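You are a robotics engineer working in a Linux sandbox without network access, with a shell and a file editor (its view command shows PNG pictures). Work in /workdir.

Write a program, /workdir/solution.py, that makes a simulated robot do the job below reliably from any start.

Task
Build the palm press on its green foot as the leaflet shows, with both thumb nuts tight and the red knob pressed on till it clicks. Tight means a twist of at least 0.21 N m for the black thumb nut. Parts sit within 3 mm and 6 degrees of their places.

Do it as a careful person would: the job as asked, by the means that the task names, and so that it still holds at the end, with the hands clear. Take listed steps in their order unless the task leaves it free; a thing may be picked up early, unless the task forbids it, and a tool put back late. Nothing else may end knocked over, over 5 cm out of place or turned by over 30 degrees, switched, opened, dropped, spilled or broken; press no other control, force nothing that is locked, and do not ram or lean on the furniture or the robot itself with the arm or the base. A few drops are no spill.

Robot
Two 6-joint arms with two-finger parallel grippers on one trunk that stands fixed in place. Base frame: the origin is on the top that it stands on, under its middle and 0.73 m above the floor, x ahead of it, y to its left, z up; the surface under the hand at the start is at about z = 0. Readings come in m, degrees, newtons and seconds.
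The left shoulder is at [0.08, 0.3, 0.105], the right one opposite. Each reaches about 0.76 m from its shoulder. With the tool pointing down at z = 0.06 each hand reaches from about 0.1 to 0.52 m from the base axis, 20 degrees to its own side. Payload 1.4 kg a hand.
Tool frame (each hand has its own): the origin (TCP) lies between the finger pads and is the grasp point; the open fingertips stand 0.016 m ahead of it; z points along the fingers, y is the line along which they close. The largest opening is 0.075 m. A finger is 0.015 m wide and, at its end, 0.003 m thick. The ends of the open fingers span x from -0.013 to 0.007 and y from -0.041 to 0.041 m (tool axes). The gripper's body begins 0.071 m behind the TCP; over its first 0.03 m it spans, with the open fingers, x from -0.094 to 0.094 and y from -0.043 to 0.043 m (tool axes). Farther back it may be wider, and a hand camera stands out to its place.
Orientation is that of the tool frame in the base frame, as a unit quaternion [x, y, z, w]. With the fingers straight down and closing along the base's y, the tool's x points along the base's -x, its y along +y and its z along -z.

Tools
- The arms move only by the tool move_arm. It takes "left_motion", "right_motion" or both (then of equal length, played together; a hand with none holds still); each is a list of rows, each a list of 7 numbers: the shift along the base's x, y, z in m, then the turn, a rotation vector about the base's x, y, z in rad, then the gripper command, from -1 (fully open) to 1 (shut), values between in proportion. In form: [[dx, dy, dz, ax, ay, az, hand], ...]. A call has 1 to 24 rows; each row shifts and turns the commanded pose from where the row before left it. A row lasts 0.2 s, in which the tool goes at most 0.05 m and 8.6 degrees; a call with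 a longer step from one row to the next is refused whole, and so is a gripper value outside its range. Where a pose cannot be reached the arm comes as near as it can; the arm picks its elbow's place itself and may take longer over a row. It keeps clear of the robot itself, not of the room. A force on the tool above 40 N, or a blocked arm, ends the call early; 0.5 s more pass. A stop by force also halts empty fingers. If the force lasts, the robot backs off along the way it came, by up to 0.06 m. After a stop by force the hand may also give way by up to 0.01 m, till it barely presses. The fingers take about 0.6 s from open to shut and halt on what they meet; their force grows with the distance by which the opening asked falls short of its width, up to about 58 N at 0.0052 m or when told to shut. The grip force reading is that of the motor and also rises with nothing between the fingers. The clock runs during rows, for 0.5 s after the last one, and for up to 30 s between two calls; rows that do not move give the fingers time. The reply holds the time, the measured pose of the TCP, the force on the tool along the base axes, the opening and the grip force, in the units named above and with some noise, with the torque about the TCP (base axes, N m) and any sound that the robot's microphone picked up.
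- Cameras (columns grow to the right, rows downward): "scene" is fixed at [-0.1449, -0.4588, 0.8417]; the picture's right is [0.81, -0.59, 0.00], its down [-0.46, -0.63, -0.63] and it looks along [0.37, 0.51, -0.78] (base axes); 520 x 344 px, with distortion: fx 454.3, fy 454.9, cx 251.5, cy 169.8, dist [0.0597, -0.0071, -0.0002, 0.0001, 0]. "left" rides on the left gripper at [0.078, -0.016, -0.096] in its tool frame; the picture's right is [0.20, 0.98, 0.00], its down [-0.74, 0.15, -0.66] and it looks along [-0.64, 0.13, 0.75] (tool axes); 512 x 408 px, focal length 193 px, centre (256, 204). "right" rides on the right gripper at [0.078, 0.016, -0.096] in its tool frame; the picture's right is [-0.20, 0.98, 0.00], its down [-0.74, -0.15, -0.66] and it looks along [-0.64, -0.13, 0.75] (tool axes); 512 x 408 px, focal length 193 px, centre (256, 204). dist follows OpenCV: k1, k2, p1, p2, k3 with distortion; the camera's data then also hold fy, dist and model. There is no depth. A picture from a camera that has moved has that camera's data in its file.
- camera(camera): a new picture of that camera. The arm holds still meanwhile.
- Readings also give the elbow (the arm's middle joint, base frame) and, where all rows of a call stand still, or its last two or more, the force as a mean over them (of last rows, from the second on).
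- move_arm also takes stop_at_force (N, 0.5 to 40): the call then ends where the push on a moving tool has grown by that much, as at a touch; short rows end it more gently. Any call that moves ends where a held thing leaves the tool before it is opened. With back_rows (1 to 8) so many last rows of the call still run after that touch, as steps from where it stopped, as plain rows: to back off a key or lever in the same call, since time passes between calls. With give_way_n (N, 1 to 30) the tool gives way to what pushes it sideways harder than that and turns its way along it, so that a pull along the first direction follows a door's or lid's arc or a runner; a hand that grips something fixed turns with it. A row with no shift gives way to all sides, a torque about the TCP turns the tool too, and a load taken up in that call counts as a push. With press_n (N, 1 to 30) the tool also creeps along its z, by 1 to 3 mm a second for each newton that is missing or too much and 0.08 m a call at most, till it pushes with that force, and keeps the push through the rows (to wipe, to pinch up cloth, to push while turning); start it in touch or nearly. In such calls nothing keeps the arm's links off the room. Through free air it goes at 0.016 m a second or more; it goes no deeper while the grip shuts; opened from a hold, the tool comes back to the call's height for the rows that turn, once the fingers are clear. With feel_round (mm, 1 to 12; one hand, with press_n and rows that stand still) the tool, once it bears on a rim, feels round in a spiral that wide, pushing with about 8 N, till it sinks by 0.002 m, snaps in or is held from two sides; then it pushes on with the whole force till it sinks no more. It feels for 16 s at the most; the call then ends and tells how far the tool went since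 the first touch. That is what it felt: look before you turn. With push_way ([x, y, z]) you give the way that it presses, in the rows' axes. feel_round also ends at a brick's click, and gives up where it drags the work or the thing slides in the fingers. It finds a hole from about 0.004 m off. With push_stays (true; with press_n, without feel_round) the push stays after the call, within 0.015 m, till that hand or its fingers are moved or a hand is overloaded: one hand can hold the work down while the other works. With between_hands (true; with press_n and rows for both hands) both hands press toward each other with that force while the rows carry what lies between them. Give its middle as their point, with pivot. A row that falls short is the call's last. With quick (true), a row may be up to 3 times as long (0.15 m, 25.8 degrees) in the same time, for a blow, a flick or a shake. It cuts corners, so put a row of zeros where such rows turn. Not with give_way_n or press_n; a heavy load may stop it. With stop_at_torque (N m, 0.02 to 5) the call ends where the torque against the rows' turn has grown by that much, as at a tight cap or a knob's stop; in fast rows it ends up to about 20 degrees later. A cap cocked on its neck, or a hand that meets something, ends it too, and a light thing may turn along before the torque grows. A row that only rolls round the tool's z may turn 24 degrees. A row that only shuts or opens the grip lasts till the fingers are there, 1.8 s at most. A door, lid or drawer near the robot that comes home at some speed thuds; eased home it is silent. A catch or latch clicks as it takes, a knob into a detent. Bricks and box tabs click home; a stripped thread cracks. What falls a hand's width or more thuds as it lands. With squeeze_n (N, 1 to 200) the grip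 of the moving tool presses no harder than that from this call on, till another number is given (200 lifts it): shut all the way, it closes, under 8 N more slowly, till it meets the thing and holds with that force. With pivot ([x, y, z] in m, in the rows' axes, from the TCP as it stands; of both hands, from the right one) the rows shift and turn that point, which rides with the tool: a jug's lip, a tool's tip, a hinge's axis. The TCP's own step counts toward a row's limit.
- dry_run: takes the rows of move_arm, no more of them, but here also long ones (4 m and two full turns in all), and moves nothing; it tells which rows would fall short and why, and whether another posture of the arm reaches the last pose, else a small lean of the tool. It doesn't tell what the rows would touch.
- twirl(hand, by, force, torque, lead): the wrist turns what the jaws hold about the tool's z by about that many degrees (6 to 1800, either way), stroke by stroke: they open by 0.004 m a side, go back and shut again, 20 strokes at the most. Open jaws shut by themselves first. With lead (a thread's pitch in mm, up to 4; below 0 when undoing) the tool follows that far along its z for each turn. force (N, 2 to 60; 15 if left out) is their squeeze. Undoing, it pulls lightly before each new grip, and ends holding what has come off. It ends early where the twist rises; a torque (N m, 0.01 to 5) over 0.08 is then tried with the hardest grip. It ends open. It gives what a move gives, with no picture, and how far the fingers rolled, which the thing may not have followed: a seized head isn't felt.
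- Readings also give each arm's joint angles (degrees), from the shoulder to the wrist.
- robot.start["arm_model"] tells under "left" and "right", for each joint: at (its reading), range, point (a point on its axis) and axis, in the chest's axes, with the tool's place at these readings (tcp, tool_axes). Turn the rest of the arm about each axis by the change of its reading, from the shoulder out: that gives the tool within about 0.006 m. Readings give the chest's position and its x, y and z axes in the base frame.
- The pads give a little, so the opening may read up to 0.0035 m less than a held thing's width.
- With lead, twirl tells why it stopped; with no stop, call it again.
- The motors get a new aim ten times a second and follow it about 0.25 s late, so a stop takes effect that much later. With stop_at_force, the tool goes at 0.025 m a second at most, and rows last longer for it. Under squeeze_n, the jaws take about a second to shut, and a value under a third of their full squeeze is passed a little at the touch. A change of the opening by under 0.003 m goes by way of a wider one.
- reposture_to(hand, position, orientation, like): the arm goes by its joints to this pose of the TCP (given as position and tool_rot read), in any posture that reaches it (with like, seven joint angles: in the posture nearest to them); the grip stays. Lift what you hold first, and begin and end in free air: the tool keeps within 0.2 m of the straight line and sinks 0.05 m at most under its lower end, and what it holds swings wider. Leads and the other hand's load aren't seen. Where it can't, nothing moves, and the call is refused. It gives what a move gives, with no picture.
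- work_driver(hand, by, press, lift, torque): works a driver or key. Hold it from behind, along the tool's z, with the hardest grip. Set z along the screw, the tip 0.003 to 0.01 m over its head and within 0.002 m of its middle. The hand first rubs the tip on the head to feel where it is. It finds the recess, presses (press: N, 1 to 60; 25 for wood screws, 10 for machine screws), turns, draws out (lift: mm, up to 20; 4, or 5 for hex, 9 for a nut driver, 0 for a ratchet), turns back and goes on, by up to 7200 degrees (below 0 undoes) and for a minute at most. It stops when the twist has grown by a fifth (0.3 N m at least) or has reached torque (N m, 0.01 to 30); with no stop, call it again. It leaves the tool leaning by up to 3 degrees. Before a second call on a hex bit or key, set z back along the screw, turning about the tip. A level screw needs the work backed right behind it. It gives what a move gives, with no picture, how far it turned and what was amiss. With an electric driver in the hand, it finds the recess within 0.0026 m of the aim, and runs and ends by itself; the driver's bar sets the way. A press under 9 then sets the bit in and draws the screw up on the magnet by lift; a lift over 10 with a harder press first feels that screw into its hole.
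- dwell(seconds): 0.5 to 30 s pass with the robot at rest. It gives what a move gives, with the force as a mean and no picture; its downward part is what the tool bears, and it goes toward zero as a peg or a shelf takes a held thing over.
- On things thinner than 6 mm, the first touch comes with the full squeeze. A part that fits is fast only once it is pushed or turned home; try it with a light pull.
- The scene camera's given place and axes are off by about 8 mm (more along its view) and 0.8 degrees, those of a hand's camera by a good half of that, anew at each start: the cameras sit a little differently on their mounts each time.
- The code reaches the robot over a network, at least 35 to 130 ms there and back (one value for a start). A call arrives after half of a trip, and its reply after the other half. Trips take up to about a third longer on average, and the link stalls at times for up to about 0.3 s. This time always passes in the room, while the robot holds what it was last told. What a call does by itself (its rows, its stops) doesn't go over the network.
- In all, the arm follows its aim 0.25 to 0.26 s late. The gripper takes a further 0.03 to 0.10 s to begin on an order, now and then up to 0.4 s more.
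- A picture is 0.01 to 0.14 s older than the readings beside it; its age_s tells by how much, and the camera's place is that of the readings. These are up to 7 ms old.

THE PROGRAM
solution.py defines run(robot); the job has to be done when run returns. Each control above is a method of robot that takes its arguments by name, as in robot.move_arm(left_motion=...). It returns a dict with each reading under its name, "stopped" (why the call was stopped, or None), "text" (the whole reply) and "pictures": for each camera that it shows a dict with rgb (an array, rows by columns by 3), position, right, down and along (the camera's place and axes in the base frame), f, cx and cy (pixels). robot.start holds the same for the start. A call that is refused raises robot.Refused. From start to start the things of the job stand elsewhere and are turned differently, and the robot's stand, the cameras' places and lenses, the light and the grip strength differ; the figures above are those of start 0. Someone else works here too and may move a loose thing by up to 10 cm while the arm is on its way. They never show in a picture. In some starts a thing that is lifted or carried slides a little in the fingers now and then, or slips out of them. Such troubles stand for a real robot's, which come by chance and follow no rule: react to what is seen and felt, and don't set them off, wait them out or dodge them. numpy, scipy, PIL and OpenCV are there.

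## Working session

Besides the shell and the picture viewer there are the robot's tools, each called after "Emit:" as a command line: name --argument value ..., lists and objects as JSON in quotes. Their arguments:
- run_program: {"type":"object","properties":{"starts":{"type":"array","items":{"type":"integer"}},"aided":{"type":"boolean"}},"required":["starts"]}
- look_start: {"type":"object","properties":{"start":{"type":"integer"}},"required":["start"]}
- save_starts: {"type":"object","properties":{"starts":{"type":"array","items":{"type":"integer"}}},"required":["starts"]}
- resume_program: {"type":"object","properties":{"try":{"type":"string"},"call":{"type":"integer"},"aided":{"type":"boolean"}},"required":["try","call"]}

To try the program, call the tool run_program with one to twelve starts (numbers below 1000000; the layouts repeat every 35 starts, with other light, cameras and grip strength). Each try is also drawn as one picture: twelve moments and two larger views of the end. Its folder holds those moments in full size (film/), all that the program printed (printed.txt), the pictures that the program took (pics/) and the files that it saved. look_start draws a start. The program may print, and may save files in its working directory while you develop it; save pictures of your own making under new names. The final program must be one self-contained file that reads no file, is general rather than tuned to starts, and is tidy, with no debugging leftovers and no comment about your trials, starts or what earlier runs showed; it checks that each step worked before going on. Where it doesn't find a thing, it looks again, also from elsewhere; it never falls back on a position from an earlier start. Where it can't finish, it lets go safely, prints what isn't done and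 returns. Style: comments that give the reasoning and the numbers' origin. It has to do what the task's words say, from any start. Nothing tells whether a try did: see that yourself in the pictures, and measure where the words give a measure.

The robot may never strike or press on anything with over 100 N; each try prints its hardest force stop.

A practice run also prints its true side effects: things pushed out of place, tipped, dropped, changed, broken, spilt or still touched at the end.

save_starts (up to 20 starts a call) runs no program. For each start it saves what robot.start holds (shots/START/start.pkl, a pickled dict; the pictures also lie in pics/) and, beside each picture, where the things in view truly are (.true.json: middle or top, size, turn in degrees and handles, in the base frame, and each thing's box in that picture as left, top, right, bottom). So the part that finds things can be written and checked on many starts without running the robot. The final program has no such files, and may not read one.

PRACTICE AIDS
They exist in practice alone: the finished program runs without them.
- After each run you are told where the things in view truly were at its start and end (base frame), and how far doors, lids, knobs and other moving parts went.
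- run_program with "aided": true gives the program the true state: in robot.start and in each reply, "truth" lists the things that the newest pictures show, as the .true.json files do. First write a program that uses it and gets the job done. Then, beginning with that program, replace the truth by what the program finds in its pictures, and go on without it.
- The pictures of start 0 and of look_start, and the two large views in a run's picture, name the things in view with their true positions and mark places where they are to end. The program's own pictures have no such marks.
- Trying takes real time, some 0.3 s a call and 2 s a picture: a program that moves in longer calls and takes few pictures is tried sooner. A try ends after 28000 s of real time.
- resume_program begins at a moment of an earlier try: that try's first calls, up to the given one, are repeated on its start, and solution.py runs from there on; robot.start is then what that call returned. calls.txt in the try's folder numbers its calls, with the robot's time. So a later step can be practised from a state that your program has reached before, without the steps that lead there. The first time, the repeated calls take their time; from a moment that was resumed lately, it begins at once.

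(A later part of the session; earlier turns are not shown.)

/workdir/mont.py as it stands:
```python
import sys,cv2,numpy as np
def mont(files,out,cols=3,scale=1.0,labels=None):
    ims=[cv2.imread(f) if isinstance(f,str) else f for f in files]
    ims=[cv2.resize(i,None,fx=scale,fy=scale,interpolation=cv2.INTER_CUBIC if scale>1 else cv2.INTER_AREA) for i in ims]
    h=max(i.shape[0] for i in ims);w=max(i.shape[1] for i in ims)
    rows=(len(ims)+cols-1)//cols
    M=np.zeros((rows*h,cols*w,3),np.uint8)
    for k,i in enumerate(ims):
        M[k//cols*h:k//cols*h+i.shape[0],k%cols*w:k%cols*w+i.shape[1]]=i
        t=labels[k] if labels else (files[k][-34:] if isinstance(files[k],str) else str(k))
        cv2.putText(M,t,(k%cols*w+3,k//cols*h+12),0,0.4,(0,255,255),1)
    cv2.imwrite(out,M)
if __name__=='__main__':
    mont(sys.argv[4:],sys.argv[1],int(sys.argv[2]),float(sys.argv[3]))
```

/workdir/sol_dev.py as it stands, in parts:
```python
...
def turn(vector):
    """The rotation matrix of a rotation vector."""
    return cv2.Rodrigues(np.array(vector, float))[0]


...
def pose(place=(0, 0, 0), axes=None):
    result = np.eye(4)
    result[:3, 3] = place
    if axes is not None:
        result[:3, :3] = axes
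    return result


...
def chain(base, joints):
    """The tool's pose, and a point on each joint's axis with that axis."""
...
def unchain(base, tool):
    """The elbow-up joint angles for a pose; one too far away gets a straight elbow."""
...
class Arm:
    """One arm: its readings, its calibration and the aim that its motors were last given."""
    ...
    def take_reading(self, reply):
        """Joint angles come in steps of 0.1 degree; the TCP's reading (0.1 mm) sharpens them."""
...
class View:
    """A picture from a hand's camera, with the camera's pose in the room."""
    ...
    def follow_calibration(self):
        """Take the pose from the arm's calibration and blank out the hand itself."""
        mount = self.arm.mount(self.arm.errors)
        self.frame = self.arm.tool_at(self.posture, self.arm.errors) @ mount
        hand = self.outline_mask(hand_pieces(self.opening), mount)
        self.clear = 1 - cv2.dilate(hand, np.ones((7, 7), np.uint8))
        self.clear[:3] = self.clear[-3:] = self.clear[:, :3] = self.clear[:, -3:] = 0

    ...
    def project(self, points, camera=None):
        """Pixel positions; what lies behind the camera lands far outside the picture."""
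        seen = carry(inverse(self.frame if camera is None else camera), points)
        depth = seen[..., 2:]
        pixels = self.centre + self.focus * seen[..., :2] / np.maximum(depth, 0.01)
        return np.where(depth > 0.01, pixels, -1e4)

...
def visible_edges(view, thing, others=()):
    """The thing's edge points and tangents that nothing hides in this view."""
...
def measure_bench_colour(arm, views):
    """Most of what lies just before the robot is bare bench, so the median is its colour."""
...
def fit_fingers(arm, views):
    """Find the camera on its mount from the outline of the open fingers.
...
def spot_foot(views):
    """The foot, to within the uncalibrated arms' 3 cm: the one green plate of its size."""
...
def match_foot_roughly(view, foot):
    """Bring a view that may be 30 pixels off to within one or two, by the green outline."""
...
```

Emit:
run_program --starts '[0,1,2,3,4,5,7,8,9,10,11,12]' --aided true

```text
start 0: the program ran to its end; ended at 128 s after 79 calls; force stops 0; side effects: none; picture: runs/009_start0/film.png
truly, at the start (base frame, m): brass nest die middle [0.156, 0.156, 0.01], turned -42.0 degrees; spacer sleeve middle [0.441, -0.005, 0.038], turned -143.0 degrees; spacer sleeve middle [0.249, 0.192, 0.038], turned -174.0 degrees; green press bridge middle [0.394, -0.103, 0.012], turned 0.0 degrees; return spring middle [0.222, -0.008, 0.008], turned 86.0 degrees; steel ram middle [0.297, -0.194, 0.051], turned -107.0 degrees; black thumb nut middle [0.371, 0.051, 0.008], turned -83.0 degrees; black thumb nut middle [0.175, -0.104, 0.008], turned 48.0 degrees; red palm knob middle [0.247, -0.309, 0.016], turned 94.0 degrees; big plunger middle [0.387, 0.283, 0.016], turned -60.0 degrees; short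 steel spring coils middle [0.387, 0.327, 0.016], slid to 0.0 (shut 0.0, open 0.007); big plunger middle [0.349, 0.283, 0.016], turned -130.0 degrees; ram holder middle [0.38, -0.255, 0.019], turned -90.0 degrees; short steel spring middle [0.387, 0.327, 0.009], turned 90.0 degrees; short steel spring coils middle [0.349, 0.327, 0.016], slid to 0.0 (shut 0.0, open 0.007); short steel spring middle [0.349, 0.327, 0.009], turned 90.0 degrees
truly, at the end (base frame, m): brass nest die middle [0.156, 0.156, 0.01], turned -42.0 degrees; spacer sleeve middle [0.441, -0.005, 0.038], turned -143.0 degrees; spacer sleeve middle [0.249, 0.192, 0.038], turned -174.0 degrees; green press bridge middle [0.394, -0.103, 0.012], turned 0.0 degrees; return spring middle [0.222, -0.008, 0.008], turned 86.0 degrees; steel ram middle [0.297, -0.194, 0.051], turned -107.0 degrees; black thumb nut middle [0.371, 0.051, 0.008], turned -83.0 degrees; red palm knob middle [0.247, -0.309, 0.016], turned 94.0 degrees; short steel spring coils middle [0.273, 0.327, 0.016], slid to 0.0 (shut 0.0, open 0.007); big plunger middle [0.273, 0.283, 0.016], turned 90.0 degrees; big plunger middle [0.311, 0.283, 0.016], turned 160.0 degrees; spring and plunger holder middle [0.33, 0.305, 0.006], turned -90.0 degrees; big plunger middle [0.349, 0.283, 0.016], turned -130.0 degrees; big plunger middle [0.387, 0.283, 0.016], turned -60.0 degrees; ram holder middle [0.38, -0.255, 0.019], turned -90.0 degrees; set of cord locks leaflet middle [0.544, 0.5, 0.133], turned -90.0 degrees
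truly, parts that move: short steel spring coils slides from 0 (shut) to 7 (open) mm: 0 at the start, 0 to 0 on the way, 0 at the end; return spring coils slides from 0 (shut) to 14 (open) mm: 0 at the start, 0 to 0 on the way, 0 at the end

start 1: the program ran to its end; ended at 120 s after 79 calls; force stops 0; side effects: none; picture: runs/009_start1/film.png
truly, at the start (base frame, m): brass nest die middle [0.366, 0.085, 0.01], turned 47.0 degrees; spacer sleeve middle [0.144, 0.042, 0.038], turned -66.0 degrees; spacer sleeve middle [0.124, 0.106, 0.038], turned -23.0 degrees; green press bridge middle [0.184, -0.149, 0.012], turned -107.0 degrees; return spring middle [0.263, 0.004, 0.008], turned 74.0 degrees; steel ram middle [0.316, -0.026, 0.051], turned -81.0 degrees; black thumb nut middle [0.378, 0.241, 0.008], turned 60.0 degrees; black thumb nut middle [0.332, 0.145, 0.008], turned -8.0 degrees; red palm knob middle [0.208, -0.005, 0.016], turned -171.0 degrees; big plunger middle [0.337, 0.433, 0.016], turned -60.0 degrees; big plunger middle [0.299, 0.433, 0.016], turned -130.0 degrees; short steel spring coils middle [0.337, 0.477, 0.016], slid to 0.0 (shut 0.0, open 0.007); short steel spring middle [0.337, 0.477, 0.009], turned 90.0 degrees; spring and plunger holder middle [0.28, 0.455, 0.006], turned -90.0 degrees; ram holder middle [0.33, -0.105, 0.019], turned -90.0 degrees; short steel spring middle [0.299, 0.477, 0.009], turned 90.0 degrees
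truly, at the end (base frame, m): brass nest die middle [0.366, 0.085, 0.01], turned 47.0 degrees; spacer sleeve middle [0.144, 0.042, 0.038], turned -66.0 degrees; spacer sleeve middle [0.124, 0.106, 0.038], turned -23.0 degrees; green press bridge middle [0.184, -0.149, 0.012], turned -107.0 degrees; return spring middle [0.263, 0.004, 0.008], turned 74.0 degrees; steel ram middle [0.316, -0.026, 0.051], turned -81.0 degrees; black thumb nut middle [0.378, 0.241, 0.008], turned 60.0 degrees; black thumb nut middle [0.332, 0.145, 0.008], turned -8.0 degrees; red palm knob middle [0.208, -0.005, 0.016], turned -171.0 degrees; big plunger middle [0.261, 0.433, 0.016], turned 160.0 degrees; big plunger middle [0.299, 0.433, 0.016], turned -130.0 degrees; big plunger middle [0.223, 0.433, 0.016], turned 90.0 degrees; big plunger middle [0.337, 0.433, 0.016], turned -60.0 degrees; spring and plunger holder middle [0.28, 0.455, 0.006], turned -90.0 degrees; ram holder middle [0.33, -0.105, 0.019], turned -90.0 degrees; set of cord locks leaflet middle [0.494, 0.65, 0.133], turned -90.0 degrees
truly, parts that move: short steel spring coils slides from 0 (shut) to 7 (open) mm: 0 at the start, 0 to 0 on the way, 0 at the end; return spring coils slides from 0 (shut) to 14 (open) mm: 0 at the start, 0 to 0 on the way, 0 at the end

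start 2: the program ran to its end; ended at 124 s after 79 calls; force stops 0; side effects: none; picture: runs/009_start2/film.png
truly, at the start (base frame, m): brass nest die middle [0.446, 0.204, 0.01], turned 62.0 degrees; spacer sleeve middle [0.216, 0.094, 0.038], turned 55.0 degrees; spacer sleeve middle [0.394, 0.349, 0.038], turned -110.0 degrees; green press bridge middle [0.254, -0.248, 0.012], turned 114.0 degrees; return spring middle [0.378, 0.112, 0.008], turned 163.0 degrees; steel ram middle [0.451, 0.093, 0.051], turned -101.0 degrees; black thumb nut middle [0.354, -0.022, 0.008], turned -138.0 degrees; black thumb nut middle [0.231, 0.364, 0.008], turned -104.0 degrees; red palm knob middle [0.244, -0.033, 0.016], turned -18.0 degrees; big plunger middle [0.387, 0.433, 0.016], turned -60.0 degrees; big plunger middle [0.349, 0.433, 0.016], turned -130.0 degrees; big plunger middle [0.311, 0.433, 0.016], turned 160.0 degrees; return spring coils middle [0.378, 0.112, 0.023], slid to 0.0 (shut 0.0, open 0.014); spring and plunger holder middle [0.33, 0.455, 0.006], turned -90.0 degrees; short steel spring coils middle [0.387, 0.477, 0.016], slid to 0.0 (shut 0.0, open 0.007); big plunger middle [0.273, 0.433, 0.016], turned 90.0 degrees
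truly, at the end (base frame, m): brass nest die middle [0.446, 0.204, 0.01], turned 62.0 degrees; spacer sleeve middle [0.216, 0.094, 0.038], turned 55.0 degrees; spacer sleeve middle [0.394, 0.349, 0.038], turned -110.0 degrees; green press bridge middle [0.254, -0.248, 0.012], turned 114.0 degrees; return spring middle [0.378, 0.112, 0.008], turned 163.0 degrees; steel ram middle [0.451, 0.093, 0.051], turned -101.0 degrees; black thumb nut middle [0.354, -0.022, 0.008], turned -138.0 degrees; black thumb nut middle [0.231, 0.364, 0.008], turned -104.0 degrees; red palm knob middle [0.244, -0.033, 0.016], turned -18.0 degrees; big plunger middle [0.273, 0.433, 0.016], turned 90.0 degrees; big plunger middle [0.311, 0.433, 0.016], turned 160.0 degrees; big plunger middle [0.349, 0.433, 0.016], turned -130.0 degrees; spring and plunger holder middle [0.33, 0.455, 0.006], turned -90.0 degrees; big plunger middle [0.387, 0.433, 0.016], turned -60.0 degrees; return spring coils middle [0.378, 0.112, 0.023], slid to 0.0 (shut 0.0, open 0.014); ram holder middle [0.38, -0.105, 0.019], turned -90.0 degrees
truly, parts that move: return spring coils slides from 0 (shut) to 14 (open) mm: 0 at the start, 0 to 0 on the way, 0 at the end; short steel spring coils slides from 0 (shut) to 7 (open) mm: 0 at the start, 0 to 0 on the way, 0 at the end

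start 3: the program ran to its end; ended at 128 s after 78 calls; force stops 0; side effects: none; picture: runs/009_start3/film.png
truly, at the start (base frame, m): brass nest die middle [0.167, -0.069, 0.01], turned 137.0 degrees; spacer sleeve middle [0.386, -0.042, 0.038], turned 96.0 degrees; spacer sleeve middle [0.456, 0.336, 0.038], turned -4.0 degrees; green press bridge middle [0.248, -0.224, 0.012], turned 176.0 degrees; steel ram middle [0.368, 0.137, 0.051], turned 127.0 degrees; black thumb nut middle [0.253, -0.092, 0.008], turned 121.0 degrees; black thumb nut middle [0.315, -0.101, 0.008], turned 174.0 degrees; red palm knob middle [0.431, 0.042, 0.016], turned -89.0 degrees; big plunger middle [0.387, 0.383, 0.016], turned -60.0 degrees; big plunger middle [0.349, 0.383, 0.016], turned -130.0 degrees; big plunger middle [0.311, 0.383, 0.016], turned 160.0 degrees; short steel spring coils middle [0.387, 0.427, 0.016], slid to 0.0 (shut 0.0, open 0.007); spring and plunger holder middle [0.33, 0.405, 0.006], turned -90.0 degrees; short steel spring coils middle [0.349, 0.427, 0.016], slid to 0.0 (shut 0.0, open 0.007); ram holder middle [0.38, -0.155, 0.019], turned -90.0 degrees; short steel spring middle [0.349, 0.427, 0.009], turned 90.0 degrees
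truly, at the end (base frame, m): brass nest die middle [0.167, -0.069, 0.01], turned 137.0 degrees; spacer sleeve middle [0.386, -0.042, 0.038], turned 96.0 degrees; spacer sleeve middle [0.456, 0.336, 0.038], turned -4.0 degrees; green press bridge middle [0.248, -0.224, 0.012], turned 176.0 degrees; steel ram middle [0.368, 0.137, 0.051], turned 127.0 degrees; black thumb nut middle [0.253, -0.092, 0.008], turned 121.0 degrees; black thumb nut middle [0.315, -0.101, 0.008], turned 174.0 degrees; red palm knob middle [0.431, 0.042, 0.016], turned -89.0 degrees; big plunger middle [0.273, 0.383, 0.016], turned 90.0 degrees; big plunger middle [0.311, 0.383, 0.016], turned 160.0 degrees; big plunger middle [0.349, 0.383, 0.016], turned -130.0 degrees; spring and plunger holder middle [0.33, 0.405, 0.006], turned -90.0 degrees; big plunger middle [0.387, 0.383, 0.016], turned -60.0 degrees; ram holder middle [0.38, -0.155, 0.019], turned -90.0 degrees; set of cord locks leaflet middle [0.544, 0.6, 0.133], turned -90.0 degrees; palm press leaflet middle [0.574, 0.069, 0.133], turned -90.0 degrees
truly, parts that move: short steel spring coils slides from 0 (shut) to 7 (open) mm: 0 at the start, 0 to 0 on the way, 0 at the end; return spring coils slides from 0 (shut) to 14 (open) mm: 0 at the start, 0 to 0 on the way, 0 at the end

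start 4: the program ran to its end; ended at 126 s after 79 calls; force stops 0; side effects: none; picture: runs/009_start4/film.png
truly, at the start (base frame, m): brass nest die middle [0.331, 0.111, 0.01], turned 80.0 degrees; spacer sleeve middle [0.137, 0.055, 0.038], turned -13.0 degrees; spacer sleeve middle [0.338, -0.038, 0.038], turned 123.0 degrees; green press bridge middle [0.167, -0.037, 0.012], turned 150.0 degrees; return spring middle [0.416, -0.016, 0.008], turned 169.0 degrees; steel ram middle [0.309, -0.211, 0.051], turned -11.0 degrees; black thumb nut middle [0.101, 0.13, 0.008], turned -95.0 degrees; black thumb nut middle [0.481, 0.263, 0.008], turned -14.0 degrees; red palm knob middle [0.252, -0.192, 0.016], turned 175.0 degrees; big plunger middle [0.387, 0.333, 0.016], turned -60.0 degrees; big plunger middle [0.349, 0.333, 0.016], turned -130.0 degrees; short steel spring coils middle [0.387, 0.377, 0.016], slid to 0.0 (shut 0.0, open 0.007); short steel spring middle [0.387, 0.377, 0.009], turned 90.0 degrees; big plunger middle [0.311, 0.333, 0.016], turned 160.0 degrees; short steel spring coils middle [0.349, 0.377, 0.016], slid to 0.0 (shut 0.0, open 0.007); ram holder middle [0.38, -0.205, 0.019], turned -90.0 degrees
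truly, at the end (base frame, m): brass nest die middle [0.331, 0.111, 0.01], turned 80.0 degrees; spacer sleeve middle [0.137, 0.055, 0.038], turned -13.0 degrees; spacer sleeve middle [0.338, -0.038, 0.038], turned 123.0 degrees; green press bridge middle [0.167, -0.037, 0.012], turned 150.0 degrees; return spring middle [0.416, -0.016, 0.008], turned 169.0 degrees; steel ram middle [0.309, -0.211, 0.051], turned -11.0 degrees; black thumb nut middle [0.101, 0.13, 0.008], turned -95.0 degrees; black thumb nut middle [0.481, 0.263, 0.008], turned -14.0 degrees; red palm knob middle [0.252, -0.192, 0.016], turned 175.0 degrees; big plunger middle [0.273, 0.333, 0.016], turned 90.0 degrees; big plunger middle [0.311, 0.333, 0.016], turned 160.0 degrees; big plunger middle [0.349, 0.333, 0.016], turned -130.0 degrees; spring and plunger holder middle [0.33, 0.355, 0.006], turned -90.0 degrees; ram holder middle [0.38, -0.205, 0.019], turned -90.0 degrees; set of cord locks leaflet middle [0.544, 0.55, 0.133], turned -90.0 degrees; return spring coils middle [0.416, -0.016, 0.023], slid to 0.0 (shut 0.0, open 0.014)
truly, parts that move: short steel spring coils slides from 0 (shut) to 7 (open) mm: 0 at the start, 0 to 0 on the way, 0 at the end; return spring coils slides from 0 (shut) to 14 (open) mm: 0 at the start, 0 to 0 on the way, 0 at the end

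start 5: the program ran to its end; ended at 128 s after 80 calls; force stops 0; side effects: none; picture: runs/009_start5/film.png
truly, at the start (base frame, m): brass nest die middle [0.137, 0.132, 0.01], turned 138.0 degrees; spacer sleeve middle [0.333, 0.016, 0.038], turned 108.0 degrees; green press bridge middle [0.235, -0.317, 0.012], turned 109.0 degrees; return spring middle [0.264, -0.078, 0.008], turned -83.0 degrees; steel ram middle [0.088, -0.023, 0.051], turned 20.0 degrees; black thumb nut middle [0.166, 0.058, 0.008], turned -41.0 degrees; red palm knob middle [0.248, -0.15, 0.016], turned 45.0 degrees; big plunger middle [0.337, 0.383, 0.016], turned -60.0 degrees; big plunger middle [0.299, 0.383, 0.016], turned -130.0 degrees; short steel spring coils middle [0.337, 0.427, 0.016], slid to 0.0 (shut 0.0, open 0.007); short steel spring middle [0.337, 0.427, 0.009], turned 90.0 degrees; ram holder middle [0.33, -0.155, 0.019], turned -90.0 degrees; big plunger middle [0.261, 0.383, 0.016], turned 160.0 degrees; short steel spring coils middle [0.299, 0.427, 0.016], slid to 0.0 (shut 0.0, open 0.007); spring and plunger holder middle [0.28, 0.405, 0.006], turned -90.0 degrees; short steel spring middle [0.299, 0.427, 0.009], turned 90.0 degrees
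truly, at the end (base frame, m): brass nest die middle [0.137, 0.132, 0.01], turned 138.0 degrees; spacer sleeve middle [0.333, 0.016, 0.038], turned 108.0 degrees; spacer sleeve middle [0.241, 0.266, 0.038], turned -156.0 degrees; green press bridge middle [0.235, -0.317, 0.012], turned 109.0 degrees; return spring middle [0.264, -0.078, 0.008], turned -83.0 degrees; steel ram middle [0.088, -0.023, 0.051], turned 20.0 degrees; black thumb nut middle [0.166, 0.058, 0.008], turned -41.0 degrees; black thumb nut middle [0.158, 0.25, 0.008], turned 173.0 degrees; red palm knob middle [0.248, -0.15, 0.016], turned 45.0 degrees; big plunger middle [0.261, 0.383, 0.016], turned 160.0 degrees; big plunger middle [0.299, 0.383, 0.016], turned -130.0 degrees; big plunger middle [0.223, 0.383, 0.016], turned 90.0 degrees; short steel spring coils middle [0.261, 0.427, 0.016], slid to 0.0 (shut 0.0, open 0.007); short steel spring coils middle [0.299, 0.427, 0.016], slid to 0.0 (shut 0.0, open 0.007); short steel spring coils middle [0.223, 0.427, 0.016], slid to 0.0 (shut 0.0, open 0.007); big plunger middle [0.337, 0.383, 0.016], turned -60.0 degrees
truly, parts that move: short steel spring coils slides from 0 (shut) to 7 (open) mm: 0 at the start, 0 to 0 on the way, 0 at the end; return spring coils slides from 0 (shut) to 14 (open) mm: 0 at the start, 0 to 0 on the way, 0 at the end

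start 7: the program ran to its end; ended at 123 s after 78 calls; force stops 0; side effects: none; picture: runs/009_start7/film.png
truly, at the start (base frame, m): brass nest die middle [0.284, -0.155, 0.01], turned -115.0 degrees; spacer sleeve middle [0.301, 0.087, 0.038], turned -129.0 degrees; spacer sleeve middle [0.21, 0.139, 0.038], turned -89.0 degrees; green press bridge middle [0.372, -0.359, 0.012], turned 178.0 degrees; return spring middle [0.37, -0.07, 0.008], turned -101.0 degrees; steel ram middle [0.382, -0.124, 0.051], turned -131.0 degrees; black thumb nut middle [0.178, -0.025, 0.008], turned -109.0 degrees; black thumb nut middle [0.388, 0.17, 0.008], turned 143.0 degrees; red palm knob middle [0.136, -0.186, 0.016], turned 68.0 degrees; big plunger middle [0.387, 0.283, 0.016], turned -60.0 degrees; short steel spring coils middle [0.387, 0.327, 0.016], slid to 0.0 (shut 0.0, open 0.007); ram holder middle [0.38, -0.255, 0.019], turned -90.0 degrees; big plunger middle [0.349, 0.283, 0.016], turned -130.0 degrees; short steel spring middle [0.387, 0.327, 0.009], turned 90.0 degrees; short steel spring coils middle [0.349, 0.327, 0.016], slid to 0.0 (shut 0.0, open 0.007); short steel spring middle [0.349, 0.327, 0.009], turned 90.0 degrees
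truly, at the end (base frame, m): brass nest die middle [0.284, -0.155, 0.01], turned -115.0 degrees; spacer sleeve middle [0.301, 0.087, 0.038], turned -129.0 degrees; spacer sleeve middle [0.21, 0.139, 0.038], turned -89.0 degrees; green press bridge middle [0.372, -0.359, 0.012], turned 178.0 degrees; return spring middle [0.37, -0.07, 0.008], turned -101.0 degrees; steel ram middle [0.382, -0.124, 0.051], turned -131.0 degrees; black thumb nut middle [0.178, -0.025, 0.008], turned -109.0 degrees; black thumb nut middle [0.388, 0.17, 0.008], turned 143.0 degrees; red palm knob middle [0.136, -0.186, 0.016], turned 68.0 degrees; big plunger middle [0.273, 0.283, 0.016], turned 90.0 degrees; big plunger middle [0.311, 0.283, 0.016], turned 160.0 degrees; spring and plunger holder middle [0.33, 0.305, 0.006], turned -90.0 degrees; big plunger middle [0.349, 0.283, 0.016], turned -130.0 degrees; ram holder middle [0.38, -0.255, 0.019], turned -90.0 degrees; big plunger middle [0.387, 0.283, 0.016], turned -60.0 degrees; set of cord locks leaflet middle [0.544, 0.5, 0.133], turned -90.0 degrees
truly, parts that move: short steel spring coils slides from 0 (shut) to 7 (open) mm: 0 at the start, 0 to 0 on the way, 0 at the end; return spring coils slides from 0 (shut) to 14 (open) mm: 0 at the start, 0 to 0 on the way, 0 at the end

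start 8: the program ran to its end; ended at 127 s after 79 calls; force stops 0; side effects: none; picture: runs/009_start8/film.png
truly, at the start (base frame, m): brass nest die middle [0.373, 0.118, 0.01], turned 60.0 degrees; spacer sleeve middle [0.205, 0.373, 0.038], turned 146.0 degrees; spacer sleeve middle [0.268, 0.157, 0.038], turned 159.0 degrees; green press bridge middle [0.118, 0.091, 0.012], turned -113.0 degrees; return spring middle [0.274, -0.205, 0.008], turned -59.0 degrees; steel ram middle [0.394, -0.022, 0.051], turned -61.0 degrees; black thumb nut middle [0.401, 0.265, 0.008], turned -53.0 degrees; black thumb nut middle [0.275, 0.322, 0.008], turned -102.0 degrees; red palm knob middle [0.336, -0.179, 0.016], turned -42.0 degrees; big plunger middle [0.387, 0.383, 0.016], turned -60.0 degrees; big plunger middle [0.349, 0.383, 0.016], turned -130.0 degrees; big plunger middle [0.311, 0.383, 0.016], turned 160.0 degrees; short steel spring coils middle [0.387, 0.427, 0.016], slid to 0.0 (shut 0.0, open 0.007); spring and plunger holder middle [0.33, 0.405, 0.006], turned -90.0 degrees; short steel spring middle [0.387, 0.427, 0.009], turned 90.0 degrees; short steel spring coils middle [0.349, 0.427, 0.016], slid to 0.0 (shut 0.0, open 0.007)
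truly, at the end (base frame, m): brass nest die middle [0.373, 0.118, 0.01], turned 60.0 degrees; spacer sleeve middle [0.205, 0.373, 0.038], turned 146.0 degrees; spacer sleeve middle [0.268, 0.157, 0.038], turned 159.0 degrees; green press bridge middle [0.118, 0.091, 0.012], turned -113.0 degrees; return spring middle [0.274, -0.205, 0.008], turned -59.0 degrees; steel ram middle [0.394, -0.022, 0.051], turned -61.0 degrees; black thumb nut middle [0.401, 0.265, 0.008], turned -53.0 degrees; black thumb nut middle [0.275, 0.322, 0.008], turned -102.0 degrees; red palm knob middle [0.336, -0.179, 0.016], turned -42.0 degrees; big plunger middle [0.273, 0.383, 0.016], turned 90.0 degrees; big plunger middle [0.311, 0.383, 0.016], turned 160.0 degrees; big plunger middle [0.349, 0.383, 0.016], turned -130.0 degrees; spring and plunger holder middle [0.33, 0.405, 0.006], turned -90.0 degrees; big plunger middle [0.387, 0.383, 0.016], turned -60.0 degrees; return spring coils middle [0.274, -0.205, 0.023], slid to 0.0 (shut 0.0, open 0.014); set of cord locks leaflet middle [0.544, 0.6, 0.133], turned -90.0 degrees
truly, parts that move: short steel spring coils slides from 0 (shut) to 7 (open) mm: 0 at the start, 0 to 0 on the way, 0 at the end; return spring coils slides from 0 (shut) to 14 (open) mm: 0 at the start, 0 to 0 on the way, 0 at the end

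start 9: the program ran to its end; ended at 129 s after 79 calls; force stops 0; side effects: none; picture: runs/009_start9/film.png
truly, at the start (base frame, m): brass nest die middle [0.209, 0.186, 0.01], turned -65.0 degrees; spacer sleeve middle [0.304, 0.156, 0.038], turned 137.0 degrees; spacer sleeve middle [0.255, 0.271, 0.038], turned -145.0 degrees; green press bridge middle [0.069, 0.146, 0.012], turned -88.0 degrees; return spring middle [0.165, -0.119, 0.008], turned 40.0 degrees; steel ram middle [0.307, 0.11, 0.051], turned 0.0 degrees; black thumb nut middle [0.248, -0.096, 0.008], turned -116.0 degrees; black thumb nut middle [0.2, 0.283, 0.008], turned 47.0 degrees; red palm knob middle [0.127, 0.017, 0.016], turned 85.0 degrees; big plunger middle [0.337, 0.383, 0.016], turned -60.0 degrees; big plunger middle [0.299, 0.383, 0.016], turned -130.0 degrees; short steel spring coils middle [0.337, 0.427, 0.016], slid to 0.0 (shut 0.0, open 0.007); short steel spring middle [0.337, 0.427, 0.009], turned 90.0 degrees; ram holder middle [0.33, -0.155, 0.019], turned -90.0 degrees; short steel spring coils middle [0.299, 0.427, 0.016], slid to 0.0 (shut 0.0, open 0.007); spring and plunger holder middle [0.28, 0.405, 0.006], turned -90.0 degrees
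truly, at the end (base frame, m): brass nest die middle [0.209, 0.186, 0.01], turned -65.0 degrees; spacer sleeve middle [0.304, 0.156, 0.038], turned 137.0 degrees; spacer sleeve middle [0.255, 0.271, 0.038], turned -145.0 degrees; green press bridge middle [0.069, 0.146, 0.012], turned -88.0 degrees; return spring middle [0.165, -0.119, 0.008], turned 40.0 degrees; steel ram middle [0.307, 0.11, 0.051], turned 0.0 degrees; black thumb nut middle [0.248, -0.096, 0.008], turned -116.0 degrees; black thumb nut middle [0.2, 0.283, 0.008], turned 47.0 degrees; red palm knob middle [0.127, 0.017, 0.016], turned 85.0 degrees; big plunger middle [0.261, 0.383, 0.016], turned 160.0 degrees; big plunger middle [0.299, 0.383, 0.016], turned -130.0 degrees; big plunger middle [0.223, 0.383, 0.016], turned 90.0 degrees; short steel spring coils middle [0.261, 0.427, 0.016], slid to 0.0 (shut 0.0, open 0.007); short steel spring coils middle [0.299, 0.427, 0.016], slid to 0.0 (shut 0.0, open 0.007); big plunger middle [0.337, 0.383, 0.016], turned -60.0 degrees; spring and plunger holder middle [0.28, 0.405, 0.006], turned -90.0 degrees
truly, parts that move: short steel spring coils slides from 0 (shut) to 7 (open) mm: 0 at the start, 0 to 0 on the way, 0 at the end; return spring coils slides from 0 (shut) to 14 (open) mm: 0 at the start, 0 to 0 on the way, 0 at the end

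start 10: the program ran to its end; ended at 131 s after 79 calls; force stops 0; side effects: none; picture: runs/009_start10/film.png
truly, at the start (base frame, m): brass nest die middle [0.273, -0.046, 0.01], turned -39.0 degrees; spacer sleeve middle [0.186, 0.145, 0.038], turned -132.0 degrees; spacer sleeve middle [0.241, 0.299, 0.038], turned 149.0 degrees; green press bridge middle [0.228, 0.223, 0.012], turned -10.0 degrees; steel ram middle [0.389, 0.066, 0.051], turned -84.0 degrees; black thumb nut middle [0.182, -0.02, 0.008], turned -144.0 degrees; black thumb nut middle [0.26, -0.139, 0.008], turned 48.0 degrees; red palm knob middle [0.344, -0.259, 0.016], turned -173.0 degrees; big plunger middle [0.387, 0.383, 0.016], turned -60.0 degrees; big plunger middle [0.349, 0.383, 0.016], turned -130.0 degrees; big plunger middle [0.311, 0.383, 0.016], turned 160.0 degrees; short steel spring coils middle [0.387, 0.427, 0.016], slid to 0.0 (shut 0.0, open 0.007); spring and plunger holder middle [0.33, 0.405, 0.006], turned -90.0 degrees; short steel spring coils middle [0.349, 0.427, 0.016], slid to 0.0 (shut 0.0, open 0.007); ram holder middle [0.38, -0.155, 0.019], turned -90.0 degrees; short steel spring middle [0.349, 0.427, 0.009], turned 90.0 degrees
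truly, at the end (base frame, m): brass nest die middle [0.273, -0.046, 0.01], turned -39.0 degrees; spacer sleeve middle [0.186, 0.145, 0.038], turned -132.0 degrees; spacer sleeve middle [0.241, 0.299, 0.038], turned 149.0 degrees; green press bridge middle [0.228, 0.223, 0.012], turned -10.0 degrees; steel ram middle [0.389, 0.066, 0.051], turned -84.0 degrees; black thumb nut middle [0.182, -0.02, 0.008], turned -144.0 degrees; black thumb nut middle [0.26, -0.139, 0.008], turned 48.0 degrees; red palm knob middle [0.344, -0.259, 0.016], turned -173.0 degrees; big plunger middle [0.273, 0.383, 0.016], turned 90.0 degrees; big plunger middle [0.311, 0.383, 0.016], turned 160.0 degrees; big plunger middle [0.349, 0.383, 0.016], turned -130.0 degrees; spring and plunger holder middle [0.33, 0.405, 0.006], turned -90.0 degrees; big plunger middle [0.387, 0.383, 0.016], turned -60.0 degrees; return spring coils middle [0.157, -0.153, 0.023], slid to 0.0 (shut 0.0, open 0.014); ram holder middle [0.38, -0.155, 0.019], turned -90.0 degrees; set of cord locks leaflet middle [0.544, 0.6, 0.133], turned -90.0 degrees
truly, parts that move: short steel spring coils slides from 0 (shut) to 7 (open) mm: 0 at the start, 0 to 0 on the way, 0 at the end; return spring coils slides from 0 (shut) to 14 (open) mm: 0 at the start, 0 to 0 on the way, 0 at the end

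start 11: the program ran to its end; ended at 125 s after 80 calls; force stops 0; side effects: none; picture: runs/009_start11/film.png
truly, at the start (base frame, m): brass nest die middle [0.147, 0.18, 0.01], turned 144.0 degrees; spacer sleeve middle [0.291, 0.165, 0.038], turned -49.0 degrees; spacer sleeve middle [0.284, 0.273, 0.038], turned -147.0 degrees; green press bridge middle [0.235, -0.101, 0.012], turned 65.0 degrees; return spring middle [0.107, -0.035, 0.008], turned -79.0 degrees; steel ram middle [0.11, 0.048, 0.051], turned -74.0 degrees; black thumb nut middle [0.371, 0.217, 0.008], turned 142.0 degrees; black thumb nut middle [0.328, 0.111, 0.008], turned 133.0 degrees; red palm knob middle [0.108, -0.17, 0.016], turned 33.0 degrees; big plunger middle [0.337, 0.383, 0.016], turned -60.0 degrees; big plunger middle [0.299, 0.383, 0.016], turned -130.0 degrees; short steel spring coils middle [0.337, 0.427, 0.016], slid to 0.0 (shut 0.0, open 0.007); short steel spring middle [0.337, 0.427, 0.009], turned 90.0 degrees; ram holder middle [0.33, -0.155, 0.019], turned -90.0 degrees; big plunger middle [0.261, 0.383, 0.016], turned 160.0 degrees; short steel spring coils middle [0.299, 0.427, 0.016], slid to 0.0 (shut 0.0, open 0.007)
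truly, at the end (base frame, m): brass nest die middle [0.147, 0.18, 0.01], turned 144.0 degrees; spacer sleeve middle [0.291, 0.165, 0.038], turned -49.0 degrees; spacer sleeve middle [0.284, 0.273, 0.038], turned -147.0 degrees; green press bridge middle [0.235, -0.101, 0.012], turned 65.0 degrees; return spring middle [0.107, -0.035, 0.008], turned -79.0 degrees; steel ram middle [0.11, 0.048, 0.051], turned -74.0 degrees; black thumb nut middle [0.371, 0.217, 0.008], turned 142.0 degrees; black thumb nut middle [0.328, 0.111, 0.008], turned 133.0 degrees; red palm knob middle [0.108, -0.17, 0.016], turned 33.0 degrees; big plunger middle [0.261, 0.383, 0.016], turned 160.0 degrees; big plunger middle [0.299, 0.383, 0.016], turned -130.0 degrees; big plunger middle [0.223, 0.383, 0.016], turned 90.0 degrees; short steel spring coils middle [0.261, 0.427, 0.016], slid to 0.0 (shut 0.0, open 0.007); short steel spring coils middle [0.223, 0.427, 0.016], slid to 0.0 (shut 0.0, open 0.007); big plunger middle [0.337, 0.383, 0.016], turned -60.0 degrees; spring and plunger holder middle [0.28, 0.405, 0.006], turned -90.0 degrees
truly, parts that move: short steel spring coils slides from 0 (shut) to 7 (open) mm: 0 at the start, 0 to 0 on the way, 0 at the end; return spring coils slides from 0 (shut) to 14 (open) mm: 0 at the start, 0 to 0 on the way, 0 at the end

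start 12: the program ran to its end; ended at 123 s after 78 calls; force stops 0; side effects: none; picture: runs/009_start12/film.png
truly, at the start (base frame, m): brass nest die middle [0.403, 0.065, 0.01], turned 72.0 degrees; spacer sleeve middle [0.363, -0.129, 0.038], turned 124.0 degrees; spacer sleeve middle [0.279, 0.18, 0.038], turned 45.0 degrees; green press bridge middle [0.174, -0.31, 0.012], turned 118.0 degrees; return spring middle [0.425, -0.313, 0.008], turned 178.0 degrees; steel ram middle [0.162, -0.064, 0.051], turned -140.0 degrees; black thumb nut middle [0.257, 0.111, 0.008], turned -167.0 degrees; black thumb nut middle [0.331, -0.176, 0.008], turned -89.0 degrees; red palm knob middle [0.363, -0.033, 0.016], turned 36.0 degrees; big plunger middle [0.387, 0.283, 0.016], turned -60.0 degrees; short steel spring coils middle [0.387, 0.327, 0.016], slid to 0.0 (shut 0.0, open 0.007); return spring coils middle [0.425, -0.313, 0.023], slid to 0.0 (shut 0.0, open 0.014); big plunger middle [0.349, 0.283, 0.016], turned -130.0 degrees; short steel spring middle [0.387, 0.327, 0.009], turned 90.0 degrees; ram holder middle [0.38, -0.255, 0.019], turned -90.0 degrees; short steel spring coils middle [0.349, 0.327, 0.016], slid to 0.0 (shut 0.0, open 0.007)
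truly, at the end (base frame, m): brass nest die middle [0.403, 0.065, 0.01], turned 72.0 degrees; spacer sleeve middle [0.363, -0.129, 0.038], turned 124.0 degrees; spacer sleeve middle [0.279, 0.18, 0.038], turned 45.0 degrees; green press bridge middle [0.174, -0.31, 0.012], turned 118.0 degrees; return spring middle [0.425, -0.313, 0.008], turned 178.0 degrees; steel ram middle [0.162, -0.064, 0.051], turned -140.0 degrees; black thumb nut middle [0.257, 0.111, 0.008], turned -167.0 degrees; black thumb nut middle [0.331, -0.176, 0.008], turned -89.0 degrees; red palm knob middle [0.363, -0.033, 0.016], turned 36.0 degrees; big plunger middle [0.273, 0.283, 0.016], turned 90.0 degrees; big plunger middle [0.311, 0.283, 0.016], turned 160.0 degrees; spring and plunger holder middle [0.33, 0.305, 0.006], turned -90.0 degrees; ram holder middle [0.38, -0.255, 0.019], turned -90.0 degrees; return spring coils middle [0.425, -0.313, 0.023], slid to 0.0 (shut 0.0, open 0.014); set of cord locks leaflet middle [0.544, 0.5, 0.133], turned -90.0 degrees; red barrel tray middle [0.315, 0.695, 0.006], turned -90.0 degrees
truly, parts that move: short steel spring coils slides from 0 (shut) to 7 (open) mm: 0 at the start, 0 to 0 on the way, 0 at the end; return spring coils slides from 0 (shut) to 14 (open) mm: 0 at the start, 0 to 0 on the way, 0 at the end
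```

```bash
cd /workdir && for d in runs/009_*; do echo $d $(grep ' foot ' $d/notes.txt | cut -c14-20) $(grep fingers $d/notes.txt | awk '{print $5}') $(grep -E '^\[[0-9]+ [0-9]+s\] [0-9]+$' $d/notes.txt | awk '{print $3}') prior $(grep errors $d/notes.txt | awk 'NR%3==0{print $NF}') $(grep -c REPLY $d/notes.txt); done
```

```text
runs/009_start0 0.794 0.912 0.922 16 17 prior 32.795 26.779 0
runs/009_start1 0.921 0.902 0.868 14 0 prior 31.135 0.802 0
runs/009_start10 0.928 0.911 0.904 16 15 prior 4.869 13.027 0
runs/009_start11 0.878 0.872 0.892 16 14 prior 9.016 7.740 0
runs/009_start12 0.877 0.921 0.896 17 17 prior 9.299 8.904 0
runs/009_start2 0.901 0.919 0.888 16 13 prior 5.270 5.415 0
runs/009_start3 0.906 0.918 0.907 15 17 prior 8.408 7.195 0
runs/009_start4 0.898 0.920 0.908 1 17 prior 9.649 33.420 0
runs/009_start5 0.910 0.918 0.914 17 15 prior 8.300 6.777 0
runs/009_start7 0.942 0.918 0.880 15 17 prior 17.526 13.522 0
runs/009_start8 0.907 0.911 0.912 16 17 prior 8.477 7.474 0
runs/009_start9 0.918 0.905 0.902 15 15 prior 5.638 15.603 0
```

```bash
cd /workdir && export OMP_NUM_THREADS=1 OPENBLAS_NUM_THREADS=1 && cat > off.py <<'E'
import pickle,json,sys,time,glob
import sol_dev
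from sol_dev import *
from mont import mont
KIND={'brass nest die':'die','spacer sleeve':'sleeve','green press bridge':'bridge','return spring':'spring','steel ram':'ram','black thumb nut':'nut','red palm knob':'knob'}
class Fake:
    def __init__(s,start): s.start=start
    def __reduce__(s): return (str,('robot',))
def load(d,upto=None):
    """replay a log: arms, views (with .truth, .call), truth list"""
    L=pickle.load(open(d+'/log.pkl','rb'))[:upto]
    R=Fake(L[0][2]); arms={n:Arm(R,n) for n in ('left','right')}; views=[]; truth={}
    for i,(n,k,r) in enumerate(L):
        if isinstance(r,str): continue
        for t in r.get('truth') or []: truth[t['name'],tuple(t['centre'])]=t
        if n=='move_arm':
            for a in arms.values():
                if a.name+'_motion' in k:
                    T=chain(a.base,a.aim)[0]
                    for row in k[a.name+'_motion']: T=pose(T[:3,3]+row[:3],turn(row[3:6])@T[:3,:3])
                    a.aim=unchain(a.base,T); a.take_reading(r)
        elif n=='reposture_to':
            a=arms[k['hand']]; a.aim=unchain(a.base,pose(k['position'],Rotation.from_quat(k['orientation']).as_matrix())); a.take_reading(r)
        elif n=='camera' and k['camera'] in arms:
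            v=View(arms[k['camera']],r['pictures'][k['camera']]); v.truth=r.get('truth'); v.call=i; views.append(v)
    return list(arms.values()),views,list(truth.values())
def draw(v,things,col=(0,255,255),S=1,im=None,frame=None,others=()):
    if im is None: im=cv2.resize(v.rgb[...,::-1],None,fx=S,fy=S,interpolation=cv2.INTER_CUBIC)
    for t in things:
        p,_=visible_edges(v,t,others)
        for u in v.project(p,frame): 
            x,y=np.rint((u+.5)*S-.5).astype(int)
            if 0<=x<im.shape[1] and 0<=y<im.shape[0]: im[y,x]=col
    return im
E
cat > t2.py <<'E'
from off import *
ims=[]
for d,i in (('runs/009_start1',1),('runs/009_start4',0)):
    arms,views,truth=load(d); 
    for a in arms: measure_bench_colour(a,[v for v in views[:18] if v.arm is a])
    foot=spot_foot(views[:18]); a=arms[i]; vs=[v for v in views if v.arm is a]
    fit_fingers(a,vs)
    for v in vs[2:14]:
        v.follow_calibration(); im=draw(v,[foot],(0,0,255))
        match_foot_roughly(v,foot); ims.append(cv2.dilate(draw(v,[foot],im=im),np.ones((2,2)))[:260])
mont(ims,'tmp/m.png',6,0.6)
E
python3 t2.py
```

```text
[-1 0s] foot 0.921 [[-0.174 -0.985  0.     0.244] [ 0.985 -0.174  0.     0.086]]
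[-1 0s] fingers right 0.868 [-3.033  3.811 -2.032  0.01  -0.035  0.075]
[-1 0s] foot 0.898 [[ 0.174 -0.985  0.     0.304] [ 0.985  0.174  0.     0.022]]
[-1 0s] fingers left 0.920 [ 5.343 -1.55   5.723 -0.038 -0.126  0.01 ]
```

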